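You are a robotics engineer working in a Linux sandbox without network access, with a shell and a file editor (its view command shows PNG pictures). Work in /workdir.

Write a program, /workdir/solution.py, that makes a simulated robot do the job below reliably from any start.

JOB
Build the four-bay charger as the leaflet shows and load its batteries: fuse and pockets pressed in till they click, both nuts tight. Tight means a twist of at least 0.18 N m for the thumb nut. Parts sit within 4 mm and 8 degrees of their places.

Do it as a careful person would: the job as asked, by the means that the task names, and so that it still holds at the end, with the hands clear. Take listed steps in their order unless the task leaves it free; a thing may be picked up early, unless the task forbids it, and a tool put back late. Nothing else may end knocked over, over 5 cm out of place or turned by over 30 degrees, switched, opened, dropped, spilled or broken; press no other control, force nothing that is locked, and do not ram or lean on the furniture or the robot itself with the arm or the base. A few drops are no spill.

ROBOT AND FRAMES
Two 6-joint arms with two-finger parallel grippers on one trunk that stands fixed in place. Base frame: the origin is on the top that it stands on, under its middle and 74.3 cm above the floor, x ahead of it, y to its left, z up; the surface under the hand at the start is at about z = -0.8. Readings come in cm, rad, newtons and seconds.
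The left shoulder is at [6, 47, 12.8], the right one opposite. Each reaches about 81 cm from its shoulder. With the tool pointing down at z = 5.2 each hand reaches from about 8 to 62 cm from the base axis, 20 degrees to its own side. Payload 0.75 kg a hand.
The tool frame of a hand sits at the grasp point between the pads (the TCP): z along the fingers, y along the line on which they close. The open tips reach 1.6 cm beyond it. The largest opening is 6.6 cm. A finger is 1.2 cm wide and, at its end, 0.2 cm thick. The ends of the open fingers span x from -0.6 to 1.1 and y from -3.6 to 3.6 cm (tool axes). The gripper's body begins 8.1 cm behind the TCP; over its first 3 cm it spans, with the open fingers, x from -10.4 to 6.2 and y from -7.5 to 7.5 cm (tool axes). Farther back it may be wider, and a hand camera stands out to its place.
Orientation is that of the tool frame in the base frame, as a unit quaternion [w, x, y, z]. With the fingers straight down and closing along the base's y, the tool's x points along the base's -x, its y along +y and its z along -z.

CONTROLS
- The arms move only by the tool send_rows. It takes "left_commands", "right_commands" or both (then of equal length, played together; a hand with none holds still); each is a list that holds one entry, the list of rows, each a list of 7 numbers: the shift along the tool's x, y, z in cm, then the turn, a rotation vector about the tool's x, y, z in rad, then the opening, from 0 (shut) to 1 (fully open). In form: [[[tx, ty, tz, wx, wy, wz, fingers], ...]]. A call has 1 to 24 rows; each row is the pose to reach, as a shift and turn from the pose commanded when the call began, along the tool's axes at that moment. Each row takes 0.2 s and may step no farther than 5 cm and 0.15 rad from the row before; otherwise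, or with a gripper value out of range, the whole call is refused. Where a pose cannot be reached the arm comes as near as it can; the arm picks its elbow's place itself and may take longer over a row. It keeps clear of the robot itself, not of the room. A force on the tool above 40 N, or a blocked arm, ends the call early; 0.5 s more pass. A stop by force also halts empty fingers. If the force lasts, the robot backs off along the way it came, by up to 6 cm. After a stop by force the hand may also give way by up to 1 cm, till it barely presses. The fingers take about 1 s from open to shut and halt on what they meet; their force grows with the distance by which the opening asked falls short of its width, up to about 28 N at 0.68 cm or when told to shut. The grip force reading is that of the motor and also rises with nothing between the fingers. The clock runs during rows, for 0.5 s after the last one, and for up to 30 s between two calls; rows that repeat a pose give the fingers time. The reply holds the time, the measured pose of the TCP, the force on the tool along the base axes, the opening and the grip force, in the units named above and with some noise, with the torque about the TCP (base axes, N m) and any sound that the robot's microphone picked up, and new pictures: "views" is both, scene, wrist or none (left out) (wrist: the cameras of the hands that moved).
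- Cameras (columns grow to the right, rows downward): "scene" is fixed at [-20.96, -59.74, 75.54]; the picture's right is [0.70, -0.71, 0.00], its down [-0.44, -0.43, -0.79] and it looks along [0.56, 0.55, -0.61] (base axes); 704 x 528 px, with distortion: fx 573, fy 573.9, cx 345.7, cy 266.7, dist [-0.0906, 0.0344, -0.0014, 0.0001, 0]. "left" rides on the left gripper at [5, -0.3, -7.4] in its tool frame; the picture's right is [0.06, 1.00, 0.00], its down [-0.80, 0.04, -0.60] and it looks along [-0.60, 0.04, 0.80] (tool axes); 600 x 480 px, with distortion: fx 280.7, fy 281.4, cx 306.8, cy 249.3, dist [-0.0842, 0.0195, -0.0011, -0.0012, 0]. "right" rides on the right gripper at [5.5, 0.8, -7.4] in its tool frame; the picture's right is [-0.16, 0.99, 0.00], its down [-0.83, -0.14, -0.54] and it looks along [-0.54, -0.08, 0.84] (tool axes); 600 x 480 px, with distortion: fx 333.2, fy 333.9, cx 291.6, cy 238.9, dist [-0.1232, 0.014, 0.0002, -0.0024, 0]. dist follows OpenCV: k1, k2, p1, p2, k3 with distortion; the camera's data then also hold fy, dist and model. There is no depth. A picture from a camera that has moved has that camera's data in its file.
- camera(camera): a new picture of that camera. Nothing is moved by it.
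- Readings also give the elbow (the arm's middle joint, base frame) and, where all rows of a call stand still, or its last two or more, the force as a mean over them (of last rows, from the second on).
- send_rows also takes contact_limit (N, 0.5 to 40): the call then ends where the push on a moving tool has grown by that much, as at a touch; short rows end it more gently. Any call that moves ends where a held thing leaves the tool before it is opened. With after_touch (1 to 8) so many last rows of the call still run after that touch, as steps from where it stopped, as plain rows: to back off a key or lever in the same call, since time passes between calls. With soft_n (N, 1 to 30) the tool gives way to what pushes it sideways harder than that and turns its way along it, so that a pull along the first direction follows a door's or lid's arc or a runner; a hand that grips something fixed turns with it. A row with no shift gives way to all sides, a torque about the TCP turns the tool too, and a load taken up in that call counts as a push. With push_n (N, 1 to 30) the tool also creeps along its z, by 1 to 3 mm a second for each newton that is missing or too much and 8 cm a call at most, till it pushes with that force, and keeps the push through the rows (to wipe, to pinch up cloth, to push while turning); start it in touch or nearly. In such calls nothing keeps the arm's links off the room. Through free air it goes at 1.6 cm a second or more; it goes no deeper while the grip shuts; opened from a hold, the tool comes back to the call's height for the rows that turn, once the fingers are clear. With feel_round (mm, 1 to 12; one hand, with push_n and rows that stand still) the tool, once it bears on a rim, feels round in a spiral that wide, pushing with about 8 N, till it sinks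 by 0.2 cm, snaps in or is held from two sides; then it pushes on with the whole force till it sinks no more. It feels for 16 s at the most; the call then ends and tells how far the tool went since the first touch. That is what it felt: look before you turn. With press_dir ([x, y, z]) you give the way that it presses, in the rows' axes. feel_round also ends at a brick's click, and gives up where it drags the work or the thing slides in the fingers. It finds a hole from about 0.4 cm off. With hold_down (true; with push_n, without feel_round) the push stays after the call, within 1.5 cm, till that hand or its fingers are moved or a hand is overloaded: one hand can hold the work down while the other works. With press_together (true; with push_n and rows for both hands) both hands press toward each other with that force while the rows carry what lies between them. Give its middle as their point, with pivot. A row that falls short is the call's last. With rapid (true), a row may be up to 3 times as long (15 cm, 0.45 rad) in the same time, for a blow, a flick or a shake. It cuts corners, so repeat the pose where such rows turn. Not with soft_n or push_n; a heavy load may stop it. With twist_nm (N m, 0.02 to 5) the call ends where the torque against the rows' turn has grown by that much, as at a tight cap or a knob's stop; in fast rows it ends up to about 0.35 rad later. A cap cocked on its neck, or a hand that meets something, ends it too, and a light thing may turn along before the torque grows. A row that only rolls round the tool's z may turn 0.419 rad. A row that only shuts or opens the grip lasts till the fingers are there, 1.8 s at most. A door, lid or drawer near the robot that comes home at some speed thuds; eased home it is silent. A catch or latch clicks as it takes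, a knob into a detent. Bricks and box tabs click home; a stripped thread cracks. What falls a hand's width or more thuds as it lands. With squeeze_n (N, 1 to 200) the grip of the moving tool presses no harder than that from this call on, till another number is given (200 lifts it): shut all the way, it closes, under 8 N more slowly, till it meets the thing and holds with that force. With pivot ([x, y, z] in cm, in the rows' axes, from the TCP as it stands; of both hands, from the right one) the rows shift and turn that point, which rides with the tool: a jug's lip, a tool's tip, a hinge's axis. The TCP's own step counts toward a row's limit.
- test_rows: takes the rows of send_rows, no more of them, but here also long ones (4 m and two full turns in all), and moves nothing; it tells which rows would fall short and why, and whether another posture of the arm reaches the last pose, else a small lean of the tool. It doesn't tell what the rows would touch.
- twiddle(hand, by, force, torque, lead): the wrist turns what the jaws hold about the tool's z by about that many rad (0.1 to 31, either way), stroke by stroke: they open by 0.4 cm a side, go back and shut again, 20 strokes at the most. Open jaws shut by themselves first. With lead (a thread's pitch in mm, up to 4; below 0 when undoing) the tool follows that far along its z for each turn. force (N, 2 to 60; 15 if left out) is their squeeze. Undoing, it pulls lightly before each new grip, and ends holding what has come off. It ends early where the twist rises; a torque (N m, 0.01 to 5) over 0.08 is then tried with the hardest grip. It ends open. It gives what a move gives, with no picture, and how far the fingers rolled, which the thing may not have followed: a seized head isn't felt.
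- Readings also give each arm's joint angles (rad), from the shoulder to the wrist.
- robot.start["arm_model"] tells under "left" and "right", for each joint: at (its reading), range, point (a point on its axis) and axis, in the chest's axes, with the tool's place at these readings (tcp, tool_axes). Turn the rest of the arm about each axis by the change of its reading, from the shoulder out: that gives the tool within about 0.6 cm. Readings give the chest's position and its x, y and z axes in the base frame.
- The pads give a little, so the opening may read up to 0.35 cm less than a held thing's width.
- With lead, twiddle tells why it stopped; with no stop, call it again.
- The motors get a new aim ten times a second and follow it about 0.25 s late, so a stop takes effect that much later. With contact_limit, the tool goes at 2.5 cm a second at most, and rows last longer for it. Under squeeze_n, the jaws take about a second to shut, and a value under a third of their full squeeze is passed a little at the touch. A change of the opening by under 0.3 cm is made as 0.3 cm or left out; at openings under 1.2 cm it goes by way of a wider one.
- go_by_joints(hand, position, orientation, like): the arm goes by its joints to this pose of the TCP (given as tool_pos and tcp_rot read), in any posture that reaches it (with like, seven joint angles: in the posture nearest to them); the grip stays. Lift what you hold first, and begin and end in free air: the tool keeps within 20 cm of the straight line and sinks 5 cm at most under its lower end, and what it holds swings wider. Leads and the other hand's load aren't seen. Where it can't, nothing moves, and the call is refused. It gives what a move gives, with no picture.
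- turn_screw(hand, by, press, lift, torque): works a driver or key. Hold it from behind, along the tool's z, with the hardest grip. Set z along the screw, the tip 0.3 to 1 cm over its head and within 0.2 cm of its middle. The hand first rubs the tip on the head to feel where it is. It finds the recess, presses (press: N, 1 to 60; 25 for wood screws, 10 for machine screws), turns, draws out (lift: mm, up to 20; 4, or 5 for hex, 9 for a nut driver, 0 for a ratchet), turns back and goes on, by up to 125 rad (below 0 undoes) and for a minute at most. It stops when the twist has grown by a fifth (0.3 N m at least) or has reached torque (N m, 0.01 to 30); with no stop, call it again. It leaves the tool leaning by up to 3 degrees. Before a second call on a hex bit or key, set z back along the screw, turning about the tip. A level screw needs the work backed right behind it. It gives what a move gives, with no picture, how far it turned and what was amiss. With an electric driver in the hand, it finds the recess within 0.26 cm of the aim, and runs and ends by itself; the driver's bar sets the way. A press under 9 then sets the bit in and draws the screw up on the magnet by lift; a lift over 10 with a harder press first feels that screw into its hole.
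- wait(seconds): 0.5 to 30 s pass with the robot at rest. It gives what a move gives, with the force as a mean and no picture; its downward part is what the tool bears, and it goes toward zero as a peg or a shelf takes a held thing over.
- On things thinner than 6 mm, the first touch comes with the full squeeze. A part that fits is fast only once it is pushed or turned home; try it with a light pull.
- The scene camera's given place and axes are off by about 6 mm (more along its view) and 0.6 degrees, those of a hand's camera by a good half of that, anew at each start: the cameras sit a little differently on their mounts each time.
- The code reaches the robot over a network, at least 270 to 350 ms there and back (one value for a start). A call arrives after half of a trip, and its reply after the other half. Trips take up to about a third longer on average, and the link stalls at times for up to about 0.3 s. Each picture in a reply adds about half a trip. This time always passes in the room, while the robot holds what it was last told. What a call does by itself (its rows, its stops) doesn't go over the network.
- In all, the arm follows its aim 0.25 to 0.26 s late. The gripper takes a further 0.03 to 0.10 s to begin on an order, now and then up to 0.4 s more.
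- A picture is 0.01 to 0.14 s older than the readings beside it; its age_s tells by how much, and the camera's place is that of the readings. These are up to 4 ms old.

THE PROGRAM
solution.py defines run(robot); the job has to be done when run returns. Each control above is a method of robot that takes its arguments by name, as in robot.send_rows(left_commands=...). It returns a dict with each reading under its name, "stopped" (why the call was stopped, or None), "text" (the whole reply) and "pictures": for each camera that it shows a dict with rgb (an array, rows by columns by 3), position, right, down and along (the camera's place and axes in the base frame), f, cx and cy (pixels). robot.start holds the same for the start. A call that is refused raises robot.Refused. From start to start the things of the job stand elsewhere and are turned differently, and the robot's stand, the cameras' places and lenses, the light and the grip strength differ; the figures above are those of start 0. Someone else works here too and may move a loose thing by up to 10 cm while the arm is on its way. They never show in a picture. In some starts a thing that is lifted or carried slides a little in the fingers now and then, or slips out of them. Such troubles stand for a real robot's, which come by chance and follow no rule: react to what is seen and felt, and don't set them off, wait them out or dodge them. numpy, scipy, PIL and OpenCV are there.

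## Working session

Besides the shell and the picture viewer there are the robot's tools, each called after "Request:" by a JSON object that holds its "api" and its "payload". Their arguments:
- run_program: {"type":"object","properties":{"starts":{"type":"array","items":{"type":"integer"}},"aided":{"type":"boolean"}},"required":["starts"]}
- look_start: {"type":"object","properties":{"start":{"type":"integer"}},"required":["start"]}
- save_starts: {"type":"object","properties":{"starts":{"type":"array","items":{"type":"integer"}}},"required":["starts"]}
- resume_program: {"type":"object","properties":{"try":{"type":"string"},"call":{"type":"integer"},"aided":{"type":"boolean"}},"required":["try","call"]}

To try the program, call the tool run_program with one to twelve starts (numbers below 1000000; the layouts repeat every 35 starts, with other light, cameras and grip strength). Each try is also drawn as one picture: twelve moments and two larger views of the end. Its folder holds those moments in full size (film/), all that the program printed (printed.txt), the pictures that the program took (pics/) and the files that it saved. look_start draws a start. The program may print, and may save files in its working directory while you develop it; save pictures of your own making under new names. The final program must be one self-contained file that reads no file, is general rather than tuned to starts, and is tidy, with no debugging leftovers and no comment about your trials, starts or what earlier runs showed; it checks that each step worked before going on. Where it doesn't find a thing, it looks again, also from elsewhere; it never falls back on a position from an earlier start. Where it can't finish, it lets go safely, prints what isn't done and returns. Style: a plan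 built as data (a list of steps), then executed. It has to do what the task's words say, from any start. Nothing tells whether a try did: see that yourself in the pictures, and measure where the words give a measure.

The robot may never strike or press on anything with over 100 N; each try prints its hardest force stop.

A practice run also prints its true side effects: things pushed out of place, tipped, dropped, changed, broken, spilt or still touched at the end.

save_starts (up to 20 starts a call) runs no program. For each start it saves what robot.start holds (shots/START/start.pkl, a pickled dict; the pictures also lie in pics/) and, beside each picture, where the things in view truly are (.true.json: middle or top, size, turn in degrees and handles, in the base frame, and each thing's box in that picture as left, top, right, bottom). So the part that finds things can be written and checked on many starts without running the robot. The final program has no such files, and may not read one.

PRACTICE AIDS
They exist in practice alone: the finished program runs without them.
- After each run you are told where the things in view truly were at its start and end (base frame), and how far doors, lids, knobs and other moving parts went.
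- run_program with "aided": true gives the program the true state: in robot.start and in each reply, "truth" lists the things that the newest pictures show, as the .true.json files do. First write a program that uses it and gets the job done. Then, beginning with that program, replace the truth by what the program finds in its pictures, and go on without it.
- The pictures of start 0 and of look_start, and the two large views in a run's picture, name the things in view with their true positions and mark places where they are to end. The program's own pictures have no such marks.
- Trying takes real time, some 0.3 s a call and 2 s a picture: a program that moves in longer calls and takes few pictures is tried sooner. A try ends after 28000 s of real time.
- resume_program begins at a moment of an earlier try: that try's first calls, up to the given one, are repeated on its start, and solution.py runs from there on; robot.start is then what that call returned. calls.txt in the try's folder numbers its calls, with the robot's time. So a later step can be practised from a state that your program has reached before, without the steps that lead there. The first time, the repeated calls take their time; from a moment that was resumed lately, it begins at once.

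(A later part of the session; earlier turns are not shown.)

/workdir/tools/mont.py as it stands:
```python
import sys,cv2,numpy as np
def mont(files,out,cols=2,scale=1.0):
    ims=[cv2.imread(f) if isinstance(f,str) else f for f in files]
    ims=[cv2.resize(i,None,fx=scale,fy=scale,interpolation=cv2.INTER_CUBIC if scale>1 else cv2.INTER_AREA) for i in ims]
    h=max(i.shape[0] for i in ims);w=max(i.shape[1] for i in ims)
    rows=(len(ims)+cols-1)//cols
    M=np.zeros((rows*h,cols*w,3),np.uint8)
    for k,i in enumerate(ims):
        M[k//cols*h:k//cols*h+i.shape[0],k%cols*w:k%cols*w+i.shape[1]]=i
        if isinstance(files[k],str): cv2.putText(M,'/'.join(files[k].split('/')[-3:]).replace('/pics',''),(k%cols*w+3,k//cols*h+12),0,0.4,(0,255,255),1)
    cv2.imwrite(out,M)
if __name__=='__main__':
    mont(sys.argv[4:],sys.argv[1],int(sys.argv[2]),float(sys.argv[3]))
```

```bash
cd /workdir; ls runs/004_start7 runs/004_start7/pics runs/004_start7/film| tr '\n' ' '; head -c 1200 runs/004_start7/printed.txt; echo; head -c 600 runs/004_start7/calls.txt; python3 - <<'E'
import sys;sys.path.insert(0,'tools')
from mont import *
import pickle
L=pickle.load(open('runs/004_start7/log.pkl','rb'))
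im=lambda k:cv2.rotate(L[k]['pictures'][L[k]['cmd'][0]]['rgb'][:,:,::-1].copy(),cv2.ROTATE_180)
mont([im(k) for k in (6,7,8)],'tmp/a.png',2,1.7)
mont([im(k) for k in (1,2,3,4,5,9)],'tmp/b.png',3,1.15)
mont([im(k) for k in (10,11,12,14,15,16)],'tmp/c.png',3,1.15)
E
```

```text
runs/004_start7: calls.txt film film.png log.pkl pics printed.txt solution.py  runs/004_start7/film: 00_0s.png 01_5s.png 02_12s.png 03_12s.png 04_18s.png 05_22s.png 06_30s.png 07_35s.png 08_40s.png 09_40s.png 10_45s.png 11_45s.png  runs/004_start7/pics: 000_left.json 000_left.png 000_right.json 000_right.png 000_scene.json 000_scene.png 001_left.json 001_left.png 002_left.json 002_left.png 002_scene.json 002_scene.png 003_left.json 003_left.png 004_left.json 004_left.png 006_left.json 006_left.png 007_left.json 007_left.png 009_left.json 009_left.png 010_left.json 010_left.png 010_scene.json 010_scene.png 011_left.json 011_left.png 012_left.json 012_left.png 014_right.json 014_right.png 015_right.json 015_right.png 017_right.json 017_right.png 018_right.json 018_right.png 020_right.json 020_right.png 021_right.json 021_right.png 021_scene.json 021_scene.png /workdir/runs/004_start7 ['.link', 'solution.py', 'printed.txt', 'pics'] ['Refused', 'start']
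[{'name': 'charger chassis', 'centre': [26.8, 13.8, 2.9], 'size': [19.8, 14.1, 7.0], 'yaw': -84.0, 'tilt': 0, 'foot_top_z': [-0.6, 6.3]}, {'name': 'power supply', 'centre': [30.3, -6.0, 1.0], 'size': [7.9, 3.8, 3.2], 'yaw': -137.0, 'tilt': 0, 'foot_top_z': [-0.6, 2.6]}, {'name': 'circuit card', 'centre': [40.1, 26.4, 1.8], 'size': [0.8, 4.3, 3.8], 'yaw': 81.0, 'tilt': 0, 'foot_top_z': [-0.1, 3.7]}, {'name': 'circuit card', 'centre': [39.6, 23.0, 1.8], 'size': [0.8, 4.3, 3.8], 'yaw': 81.0, 'tilt': 0, 'foot_top_z': [-0.1, 3.7]}, {'name': 'circuit card', 'centre': [39.1, 19.7, 1.8], 'size': [0.8, 4.3, 3.8], 'yaw': 81.0, 'tilt': 0, 'foot_top_z': [-0.1, 3.7]}, {'name': 'circuit card', 'centre': [39.6, 17.4, 1.8], 'size': [0.8, 4.3, 3.8], 'yaw': -95.0, 'tilt': 0, 'foot_top_z': [-0.1, 3.7]}, {'name': 'cooling fan', 'centre': [48.0, -11.7, 1.3], 'size': [1.1, 3.8, 3.8], 'yaw': 168.0, 'tilt': 0, 'foot_top_z': [-0.6, 3.2]}, {'name': 'capacitor', 'centre': [38.5, 5.9, 1.0], 'size': [1.9, 1.9, 3.3], 'yaw': 24.0, 'tilt': 0, 'foot_top_z': [-0.6, 2.7]}, {'name': 'charger cover', 'centre': [34.9, 55.8, 3.
1 2.7 s send_rows
2 5.3 s send_rows
3 9.0 s send_rows
4 12.0 s send_rows
5 14.5 s send_rows
6 17.9 s send_rows
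7 19.9 s send_rows
8 21.8 s send_rows
9 26.8 s send_rows
10 29.5 s send_rows
11 32.3 s send_rows
12 34.9 s send_rows
13 37.6 s send_rows
14 40.2 s send_rows
15 42.8 s send_rows
16 45.0 s send_rows
```

View /workdir/tmp/a.png

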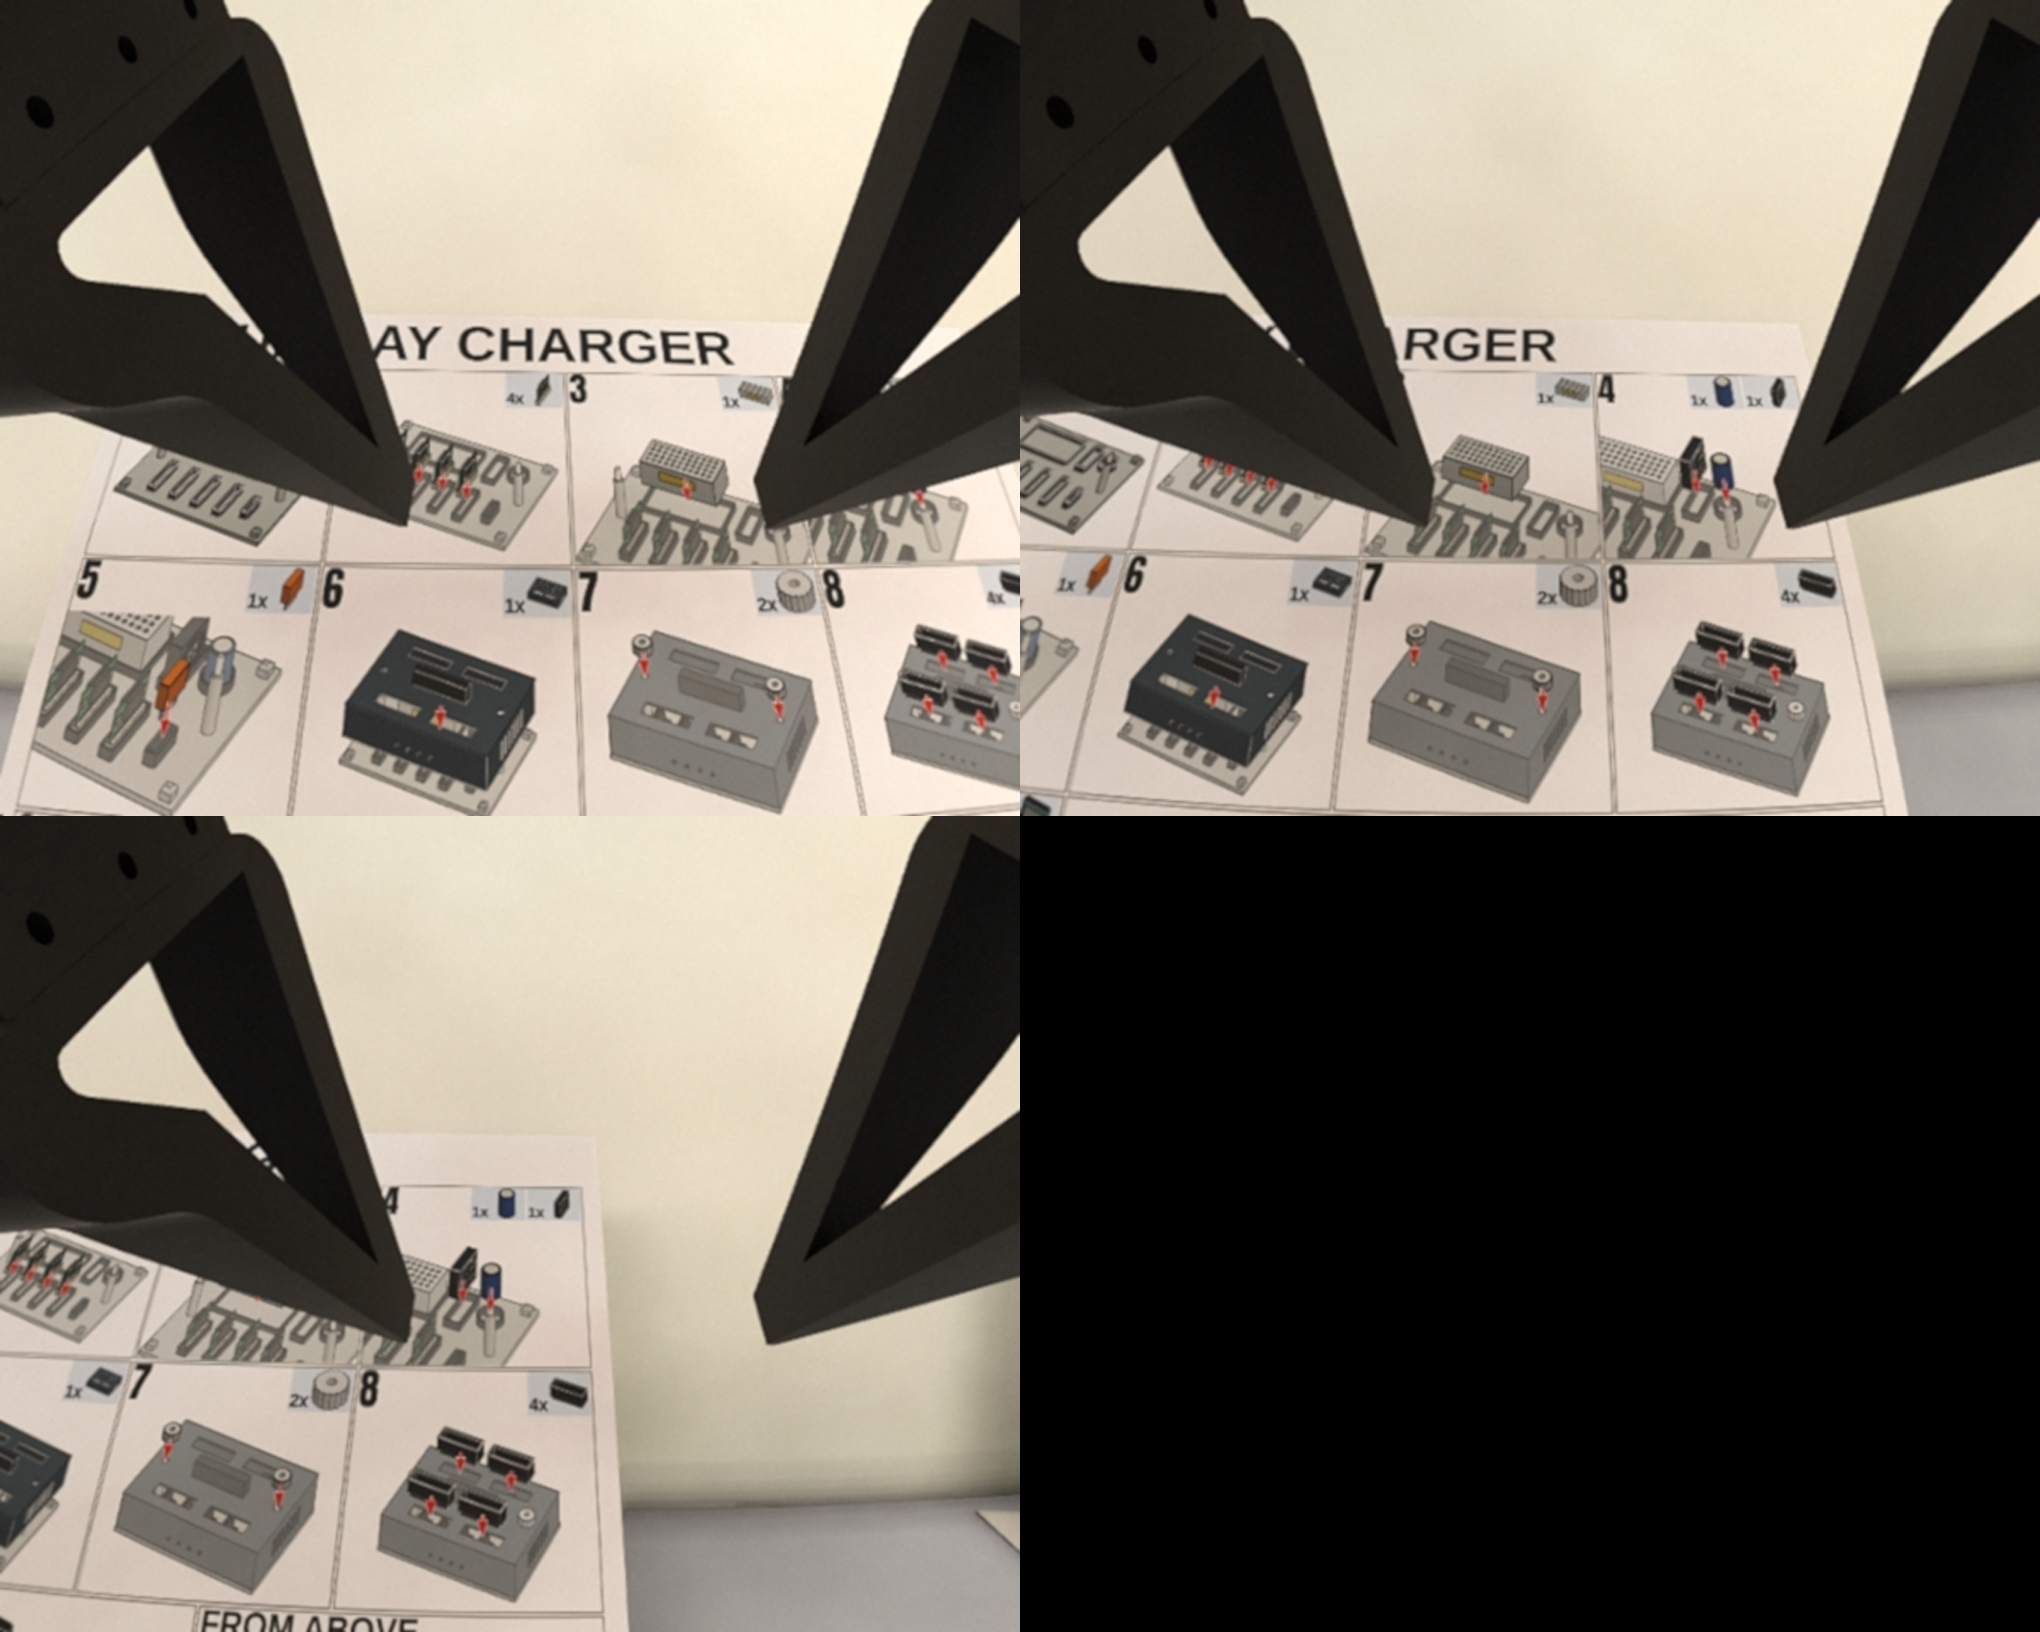

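View /workdir/tmp/b.png

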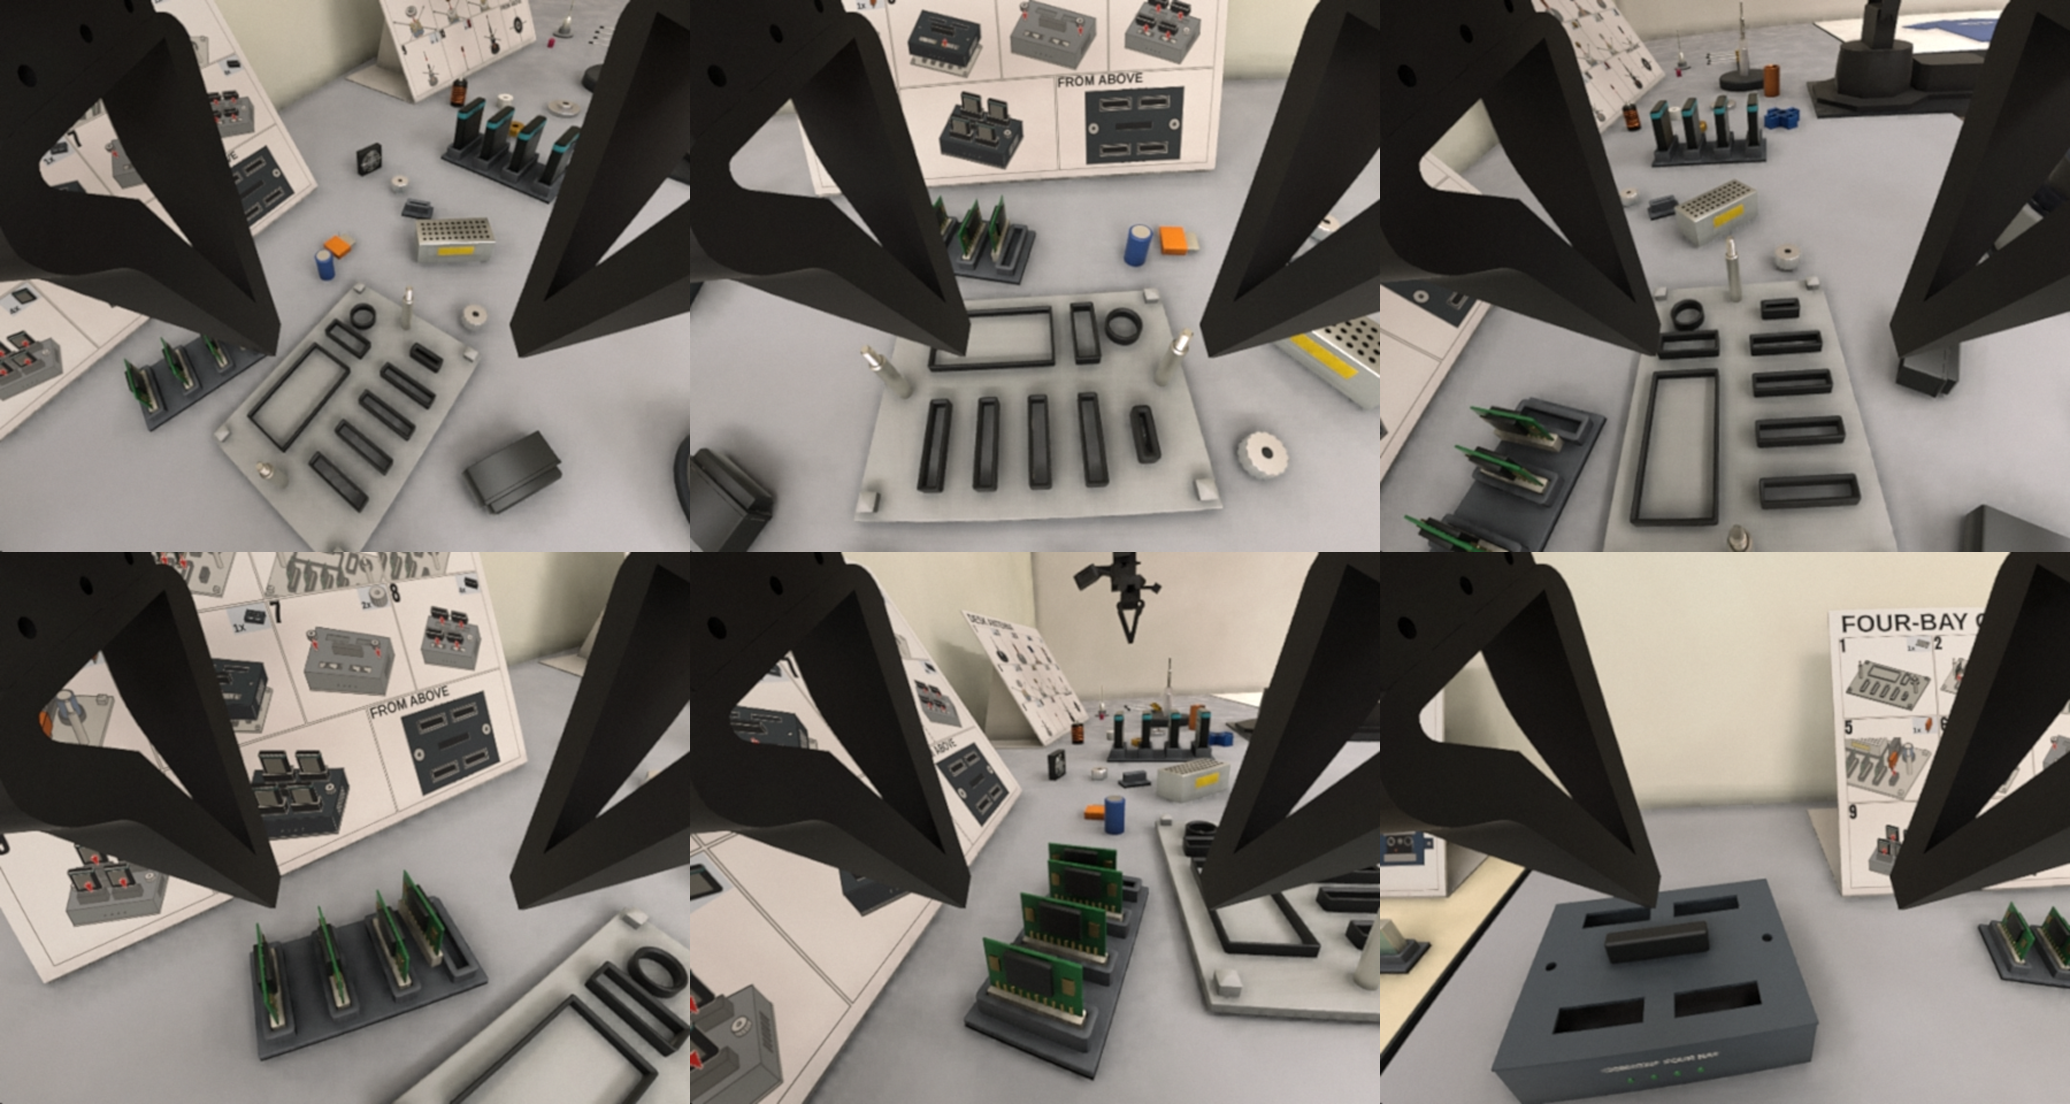

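View /workdir/tmp/c.png

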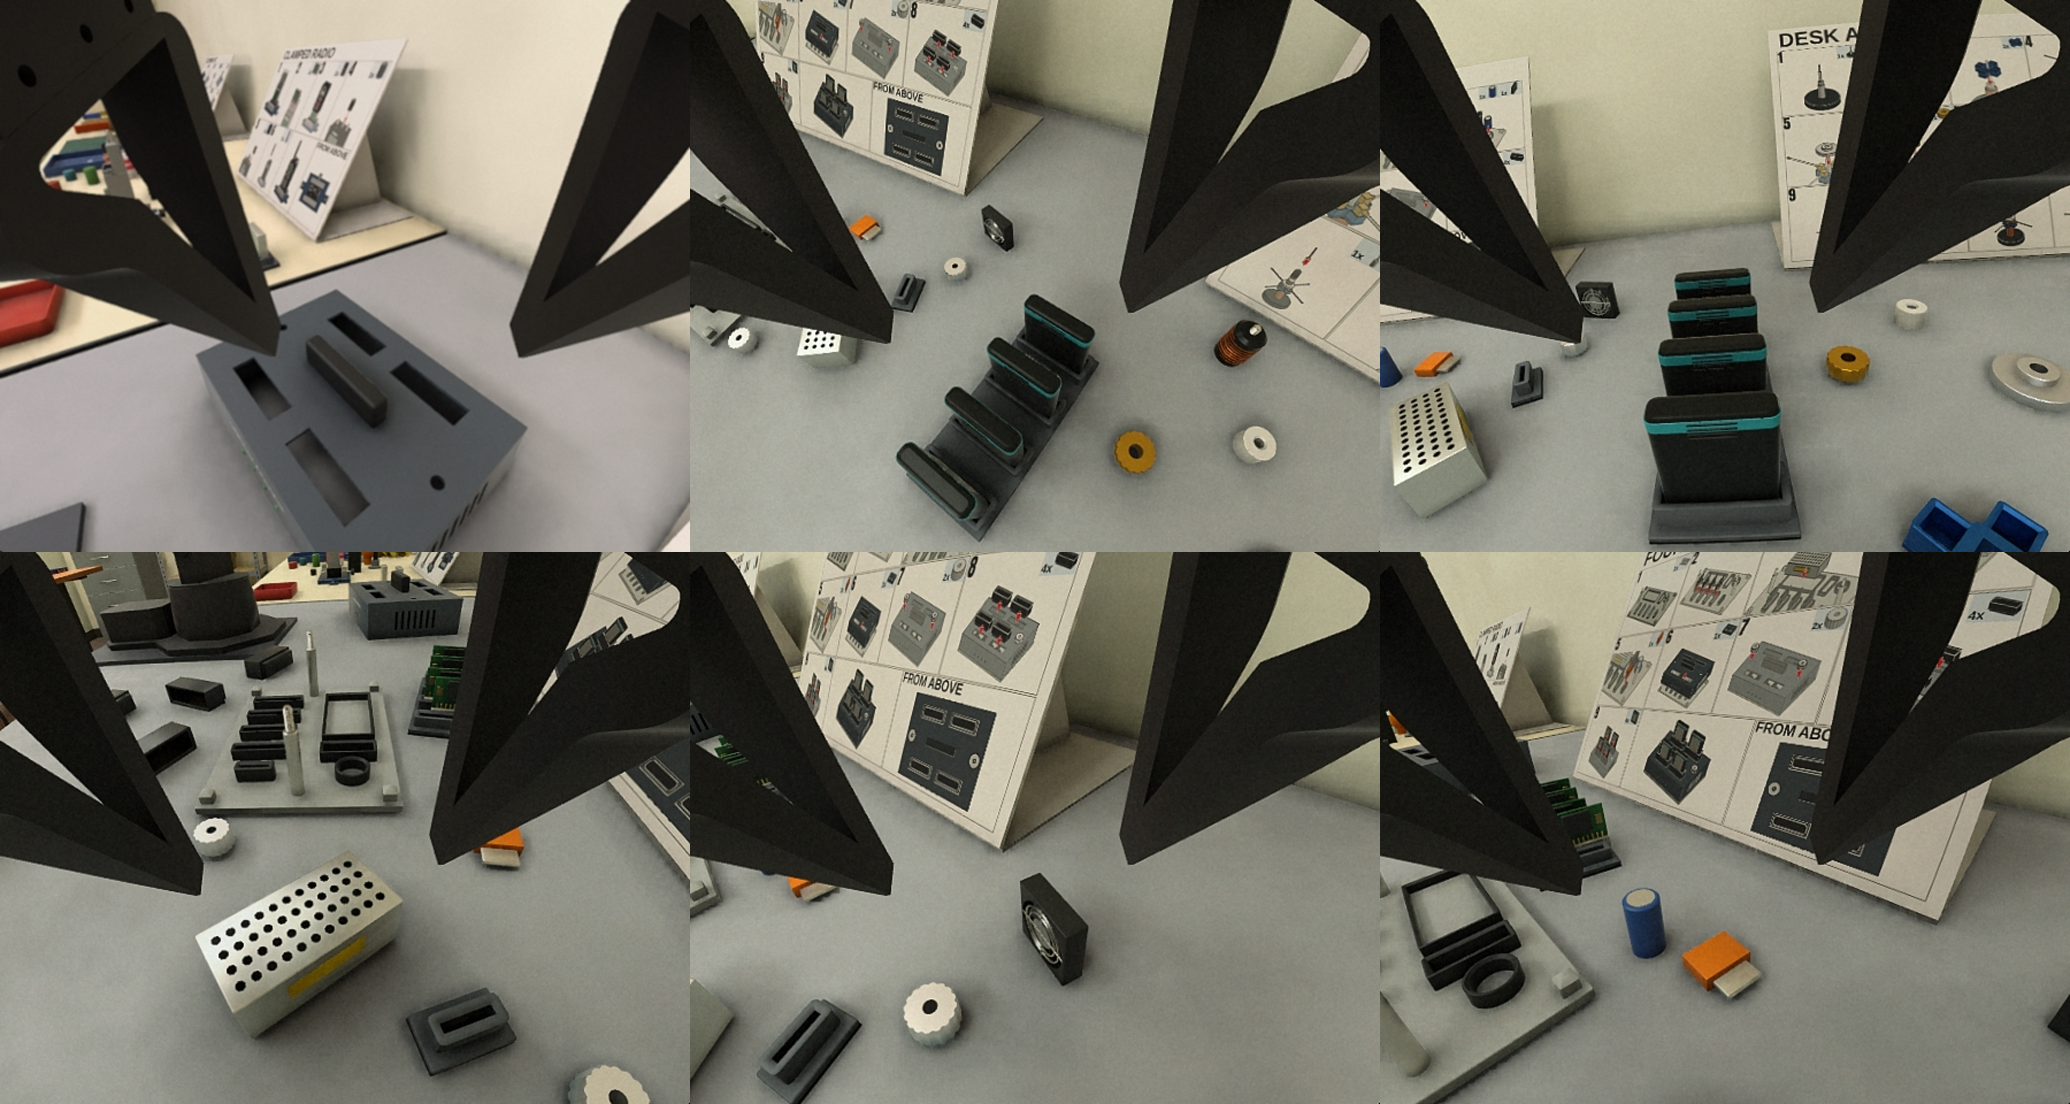

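View /workdir/runs/004_start7/film.png

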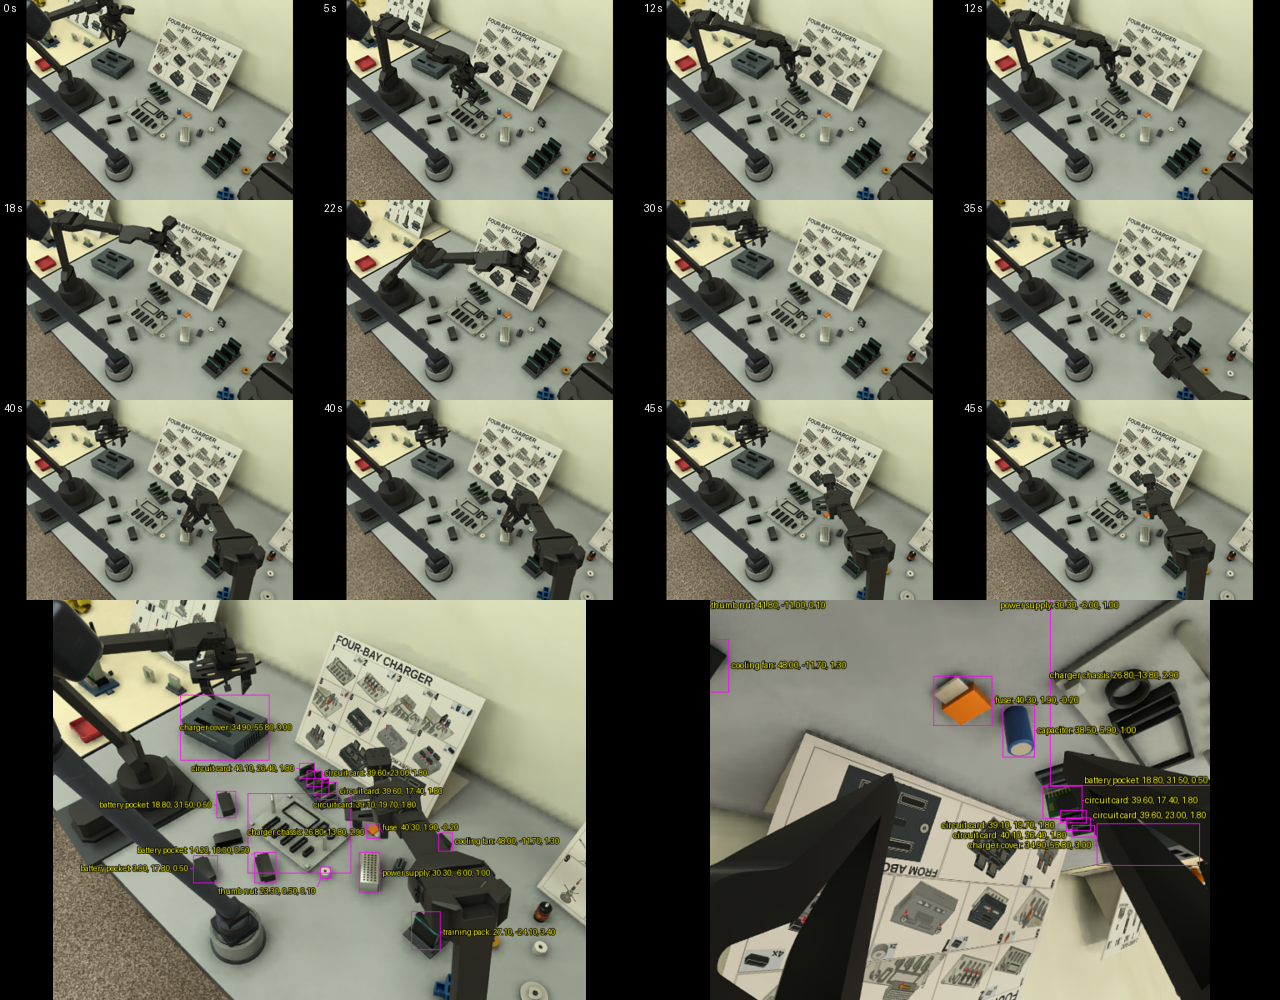

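```bash
cd /workdir
cat > tools/ex.py <<'E'
import numpy as np, pickle, os, time
from scipy.spatial.transform import Rotation as Rot
LOG=[]
def Rq(q): return Rot.from_quat([q[1],q[2],q[3],q[0]]).as_matrix()
def qR(R):
    q=Rot.from_matrix(R).as_quat(); return [float(q[3]),float(q[0]),float(q[1]),float(q[2])]
def Rz(a): c,s=np.cos(a),np.sin(a); return np.array([[c,-s,0],[s,c,0],[0,0,1]])
def Ry(a): c,s=np.cos(a),np.sin(a); return np.array([[c,0,s],[0,1,0],[-s,0,c]])
def down(yaw,pitch=0,roll=0):
    return Rot.from_euler('ZYX',[yaw,-pitch,roll],degrees=True).as_matrix()@np.diag([-1.,1,-1])
L1,L2,L3,OFF=30.57,30.0,19.97,0.1962
LO=np.array([-3.05,-1.81,0.25,-3.05,0.2,-3.05]);HI=np.array([3.05,1.22,3.1,3.05,2.19,3.05])
def sh(side): return np.array([6,47 if side=='left' else -47,12.8])
def fk(side,q):
    R0=Rz(q[0]);e=sh(side)+R0@Ry(q[1]+OFF)[:,2]*L1
    Rf=R0@Ry(q[1]+q[2]);w=e+Rf[:,2]*L2
    R=Rf@Rz(q[3])@Ry(q[4])@Rz(q[5])
    return w+R[:,2]*L3,R
def ik(side,p,R,check=True):
    w=p-R[:,2]*L3-sh(side);r=np.hypot(w[0],w[1]);d=np.linalg.norm(w)
    c=(d*d-L1*L1-L2*L2)/(2*L1*L2)
    if abs(c)>1: return None
    b=np.arccos(c);a=np.arctan2(r,w[2])-np.arctan2(L2*np.sin(b),L1+L2*c)
    q0=np.arctan2(w[1],w[0]);M=(Rz(q0)@Ry(a+b)).T@R
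    q=np.array([q0,a-OFF,b+OFF,np.arctan2(M[1,2],M[0,2]),np.arccos(M[2,2]),np.arctan2(M[2,1],-M[2,0])])
    if check and ((q<LO+.05)|(q>HI-.05)).any(): return None
    return q
class Arm:
    def __init__(s,robot,side):
        s.r=robot;s.side=side;st=robot.start
        s.p=np.array(st[side+'_tool_pos']);s.R=Rq(st[side+'_tcp_rot']);s.g=1.
        c=st['pictures'][side]
        s.cp=s.R.T@(c['position']-s.p); s.cR=s.R.T@np.array([c['right'],c['down'],c['along']]).T
        s.q=ik(side,s.p,s.R,False)
    def log(s,o,tag):
        o['tag']=tag;o['cmd']=(s.side,s.p,s.R);o['qcmd']=s.q.copy();o['g']=s.g;LOG.append(o)
        if o['stopped']: print(tag,o['stopped'])
        return o
    def absolute(s,p,R):
        s.p,s.R=np.array(p,float),R;s.q=ik(s.side,s.p,R,False)
        return s.log(s.r.go_by_joints(hand=s.side,position=[float(v) for v in p],orientation=qR(R)),'abs')
    def poses(s,P,views='none',tag='',**kw):
        while P:
            ch,P=P[:24],P[24:]
            rows=[[*map(float,s.R.T@(p-s.p)),*map(float,Rot.from_matrix(s.R.T@R).as_rotvec()),s.g] for p,R in ch]
            o=s.r.send_rows(**{s.side+'_commands':[rows]},views='none' if P else views,**kw)
            s.p,s.R=ch[-1]
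        s.q=ik(s.side,s.p,s.R,False)
        return s.log(o,tag)
    def goq(s,q,views='none',tag='',hold=1):
        n=1
        while 1:
            P=[fk(s.side,s.q+(q-s.q)*k/n) for k in range(n+1)]
            if all(np.linalg.norm(a[0]-b[0])<3.5 and Rot.from_matrix(a[1].T@b[1]).magnitude()<.145 for a,b in zip(P,P[1:])):break
            n+=1
        return s.poses(P[1:]+P[-1:]*hold,views,tag)
    def lookq(s,pt,dist,yaw,pitch,roll=0,v=-0.4):
        R=down(yaw,pitch,roll)
        ray=R@s.cR@np.array([0,v,1]);ray/=np.linalg.norm(ray)
        return ik(s.side,np.array(pt)-dist*ray-R@s.cp,R)
    def safe(s,q,zmin=11):
        for t in np.linspace(0,1,12):
            p,R=fk(s.side,s.q+(q-s.q)*t)
            pts=p+np.array([[0,4,1.6],[0,-4,1.6],[-11,4,-8],[-11,-4,-8],[7,0,-8],[0,8,-8],[0,-8,-8]])@R.T
            if pts[:,2].min()<zmin or (pts[:,0]-.4*pts[:,2]).max()>47 or pts[:,0].min()<3: return False
        return True
def save(): pickle.dump(LOG,open('log.pkl','wb'))
E
cat > solution.py <<'E'
import sys;sys.path.insert(0,'/workdir/tools')
from ex import *
def run(robot):
    LOG.append(robot.start)
    T=[t for t in robot.start['truth'] if t['name']=='charger chassis'][0]
    c=np.array(T['centre']);c[2]=0
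    L=Arm(robot,'left');R=Arm(robot,'right')
    L.absolute([33,40,25],down(0));R.absolute([33,-40,25],down(0))
    rng=np.random.default_rng(1)
    for A in (L,R):
        home=A.q.copy()
        k=0
        for _ in range(20000):
            q=A.lookq(c,rng.uniform(23,36),rng.uniform(-180,180),rng.uniform(-35,25),rng.uniform(-25,25))
            if q is None or not A.safe(q): continue
            A.goq(q,'wrist','cal');k+=1
            if k==18:break
        for _ in range(20000):
            q=A.lookq(c,25,rng.uniform(40,60)*(-1 if A is L else 1),rng.uniform(0,8),0)
            if q is not None and A.safe(q): break
        A.goq(q,'wrist','base')
        for j in range(6):
            for sg in (1,-1):
                d=np.zeros(6);d[j]=sg*.06
                A.goq(q+d,'none','out%d'%j,0);A.goq(q,'wrist','back%d'%j,0)
        if A is L:
          for j in range(6):
            for a in [.004,.008,.012,.016,.012,.008,.004,0,-.004,-.008,-.012,-.02,0]:
                d=np.zeros(6);d[j]=a
                A.goq(q+d,'none','step%d'%j,0)
        A.goq(home)
    save()
E
```

```text
(no output)
```

Request:
{"api": "run_program", "payload": {"starts": [2,5,10,4], "aided": true}}

```text
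start 2: the program ran to its end; ended at 335 s after 179 calls; force stops 0; side effects: none; picture: runs/005_start2/film.png
truly, at the start (base frame, cm): charger chassis middle [31.0, -2.5, 3.3], turned -85.0 degrees; power supply middle [28.4, 21.5, 1.4], turned 16.0 degrees; circuit card middle [46.3, 6.1, 2.3], turned 110.0 degrees; circuit card middle [47.4, 2.9, 2.3], turned 110.0 degrees; circuit card middle [48.6, -0.3, 2.3], turned 110.0 degrees; circuit card middle [49.8, -3.5, 2.3], turned 110.0 degrees; cooling fan middle [48.2, -23.1, 1.7], turned -13.0 degrees; capacitor middle [55.3, -30.3, 1.5], turned 131.0 degrees; charger cover middle [44.5, 20.0, 3.5], turned -88.0 degrees; training pack middle [23.0, -38.0, 3.9], turned 52.0 degrees; training pack middle [26.4, -40.7, 3.9], turned 52.0 degrees; training pack middle [29.8, -43.4, 3.9], turned 52.0 degrees; training pack middle [33.2, -46.1, 3.9], turned 52.0 degrees; fuse middle [32.5, -18.0, 0.2], turned -31.0 degrees; thumb nut middle [19.8, -7.8, 0.6], turned -159.0 degrees; thumb nut middle [41.1, -47.4, 0.6], turned 138.0 degrees
truly, at the end (base frame, cm): charger chassis middle [31.0, -2.5, 3.3], turned -85.0 degrees; power supply middle [28.4, 21.5, 1.4], turned 16.0 degrees; circuit card middle [46.3, 6.1, 2.3], turned 110.0 degrees; circuit card middle [47.4, 2.9, 2.3], turned 110.0 degrees; circuit card middle [48.6, -0.3, 2.3], turned 110.0 degrees; circuit card middle [49.8, -3.5, 2.3], turned 110.0 degrees; cooling fan middle [48.2, -23.1, 1.7], turned -13.0 degrees; capacitor middle [55.3, -30.3, 1.5], turned 131.0 degrees; charger cover middle [44.5, 20.0, 3.5], turned -88.0 degrees; training pack middle [23.0, -38.0, 3.9], turned 52.0 degrees; training pack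 middle [26.4, -40.7, 3.9], turned 52.0 degrees; training pack middle [29.8, -43.4, 3.9], turned 52.0 degrees; training pack middle [33.2, -46.1, 3.9], turned 52.0 degrees; fuse middle [32.5, -18.0, 0.2], turned -31.0 degrees; thumb nut middle [19.8, -7.8, 0.6], turned -159.0 degrees; thumb nut middle [41.1, -47.4, 0.6], turned 138.0 degrees

start 5: the program ran to its end; ended at 340 s after 176 calls; force stops 0; side effects: none; picture: runs/005_start5/film.png
truly, at the start (base frame, cm): charger chassis middle [29.7, -0.2, 3.1], turned -86.0 degrees; power supply middle [12.8, 5.3, 1.2], turned 87.0 degrees; circuit card middle [48.5, 11.1, 2.1], turned 69.0 degrees; circuit card middle [47.2, 7.9, 2.1], turned 69.0 degrees; circuit card middle [45.9, 4.6, 2.1], turned 69.0 degrees; circuit card middle [44.6, 1.3, 2.1], turned 69.0 degrees; cooling fan middle [16.2, -22.2, 1.5], turned 8.0 degrees; capacitor middle [57.6, -22.5, 1.2], turned -20.0 degrees; charger cover middle [47.6, 38.6, 3.3], turned -149.0 degrees; training pack middle [29.2, -35.3, 3.7], turned 114.0 degrees; training pack middle [33.3, -33.5, 3.7], turned 114.0 degrees; training pack middle [37.3, -31.6, 3.7], turned 114.0 degrees; training pack middle [41.4, -29.8, 3.7], turned 114.0 degrees; fuse middle [22.6, -31.1, 0.0], turned -98.0 degrees; thumb nut middle [13.2, -2.0, 0.3], turned 148.0 degrees; thumb nut middle [46.2, -22.6, 0.3], turned -83.0 degrees
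truly, at the end (base frame, cm): charger chassis middle [29.7, -0.2, 3.1], turned -86.0 degrees; power supply middle [12.8, 5.3, 1.2], turned 87.0 degrees; circuit card middle [48.5, 11.1, 2.1], turned 69.0 degrees; circuit card middle [47.2, 7.9, 2.1], turned 69.0 degrees; circuit card middle [45.9, 4.6, 2.1], turned 69.0 degrees; circuit card middle [44.6, 1.3, 2.1], turned 69.0 degrees; cooling fan middle [16.2, -22.2, 1.5], turned 8.0 degrees; capacitor middle [57.6, -22.5, 1.2], turned -20.0 degrees; charger cover middle [47.6, 38.6, 3.3], turned -149.0 degrees; training pack middle [29.2, -35.3, 3.7], turned 114.0 degrees; training pack middle [33.3, -33.5, 3.7], turned 114.0 degrees; training pack middle [37.3, -31.6, 3.7], turned 114.0 degrees; training pack middle [41.4, -29.8, 3.7], turned 114.0 degrees; fuse middle [22.6, -31.1, 0.0], turned -98.0 degrees; thumb nut middle [13.2, -2.0, 0.3], turned 148.0 degrees; thumb nut middle [46.2, -22.6, 0.3], turned -83.0 degrees

start 10: the program ran to its end; ended at 329 s after 179 calls; force stops 0; side effects: none; picture: runs/005_start10/film.png
truly, at the start (base frame, cm): charger chassis middle [27.4, 0.4, 3.9], turned -94.0 degrees; power supply middle [42.2, -29.2, 1.8], turned 76.0 degrees; circuit card middle [43.6, 11.5, 2.7], turned 78.0 degrees; circuit card middle [42.6, 9.2, 2.7], turned 77.0 degrees; circuit card middle [41.8, 5.5, 2.7], turned 77.0 degrees; circuit card middle [40.9, 1.8, 2.7], turned 77.0 degrees; cooling fan middle [33.8, 18.5, 2.1], turned 91.0 degrees; capacitor middle [14.9, -2.4, 1.8], turned -179.0 degrees; charger cover middle [43.7, 32.6, 4.0], turned -84.0 degrees; training pack middle [11.7, -30.8, 4.5], turned 103.0 degrees; training pack middle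 [16.4, -29.7, 4.5], turned 103.0 degrees; training pack middle [21.1, -28.7, 4.5], turned 103.0 degrees; training pack middle [25.8, -27.6, 4.5], turned 103.0 degrees; fuse middle [28.9, -17.0, 0.5], turned 65.0 degrees; thumb nut middle [39.9, -2.9, 0.8], turned 79.0 degrees; thumb nut middle [40.3, -12.6, 0.8], turned -26.0 degrees
truly, at the end (base frame, cm): charger chassis middle [27.4, 0.4, 3.9], turned -94.0 degrees; power supply middle [42.2, -29.2, 1.8], turned 76.0 degrees; circuit card middle [43.6, 11.5, 2.7], turned 78.0 degrees; circuit card middle [42.6, 9.2, 2.7], turned 77.0 degrees; circuit card middle [41.8, 5.5, 2.7], turned 77.0 degrees; circuit card middle [40.9, 1.8, 2.7], turned 77.0 degrees; cooling fan middle [33.8, 18.5, 2.1], turned 91.0 degrees; capacitor middle [14.9, -2.4, 1.8], turned -179.0 degrees; charger cover middle [43.7, 32.6, 4.0], turned -84.0 degrees; training pack middle [11.7, -30.8, 4.5], turned 103.0 degrees; training pack middle [16.4, -29.7, 4.5], turned 103.0 degrees; training pack middle [21.1, -28.7, 4.5], turned 103.0 degrees; training pack middle [25.8, -27.6, 4.5], turned 103.0 degrees; fuse middle [28.9, -17.0, 0.5], turned 65.0 degrees; thumb nut middle [39.9, -2.9, 0.8], turned 79.0 degrees; thumb nut middle [40.3, -12.6, 0.8], turned -26.0 degrees

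start 4: the program ran to its end; ended at 327 s after 179 calls; force stops 0; side effects: none; picture: runs/005_start4/film.png
truly, at the start (base frame, cm): charger chassis middle [25.2, 0.7, 2.8], turned 84.0 degrees; power supply middle [3.2, 27.4, 0.8], turned -136.0 degrees; circuit card middle [43.8, 3.6, 1.7], turned 101.0 degrees; circuit card middle [44.5, 1.5, 1.7], turned 99.0 degrees; circuit card middle [45.2, -3.4, 1.7], turned 101.0 degrees; circuit card middle [45.9, -6.9, 1.7], turned 101.0 degrees; cooling fan middle [40.5, -16.9, 1.1], turned 58.0 degrees; capacitor middle [54.2, -20.8, 0.9], turned -153.0 degrees; charger cover middle [38.4, 27.1, 2.9], turned -116.0 degrees; training pack middle [26.3, -31.9, 3.4], turned -91.0 degrees; training pack middle [30.9, -31.8, 3.4], turned 91.0 degrees; training pack middle [35.4, -31.7, 3.4], turned 91.0 degrees; training pack middle [40.0, -31.6, 3.4], turned 91.0 degrees; fuse middle [26.1, -16.7, -0.4], turned -152.0 degrees; thumb nut middle [37.2, -10.3, -0.1], turned 106.0 degrees; thumb nut middle [20.1, -18.7, -0.1], turned 137.0 degrees
truly, at the end (base frame, cm): charger chassis middle [25.2, 0.7, 2.8], turned 84.0 degrees; power supply middle [3.2, 27.4, 0.8], turned -136.0 degrees; circuit card middle [43.8, 3.6, 1.7], turned 101.0 degrees; circuit card middle [44.5, 1.5, 1.7], turned 99.0 degrees; circuit card middle [45.2, -3.4, 1.7], turned 101.0 degrees; circuit card middle [45.9, -6.9, 1.7], turned 101.0 degrees; cooling fan middle [40.5, -16.9, 1.1], turned 58.0 degrees; capacitor middle [54.2, -20.8, 0.9], turned -153.0 degrees; charger cover middle [38.4, 27.1, 2.9], turned -116.0 degrees; training pack middle [26.3, -31.9, 3.4], turned -91.0 degrees; training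 pack middle [30.9, -31.8, 3.4], turned 91.0 degrees; training pack middle [35.4, -31.7, 3.4], turned 91.0 degrees; training pack middle [40.0, -31.6, 3.4], turned 91.0 degrees; fuse middle [26.1, -16.7, -0.4], turned -152.0 degrees; thumb nut middle [37.2, -10.3, -0.1], turned 106.0 degrees; thumb nut middle [20.1, -18.7, -0.1], turned 137.0 degrees
```

```bash
ls /workdir/runs
```

```text
002_start1
004_start7
005_start10
005_start2
005_start4
005_start5
```

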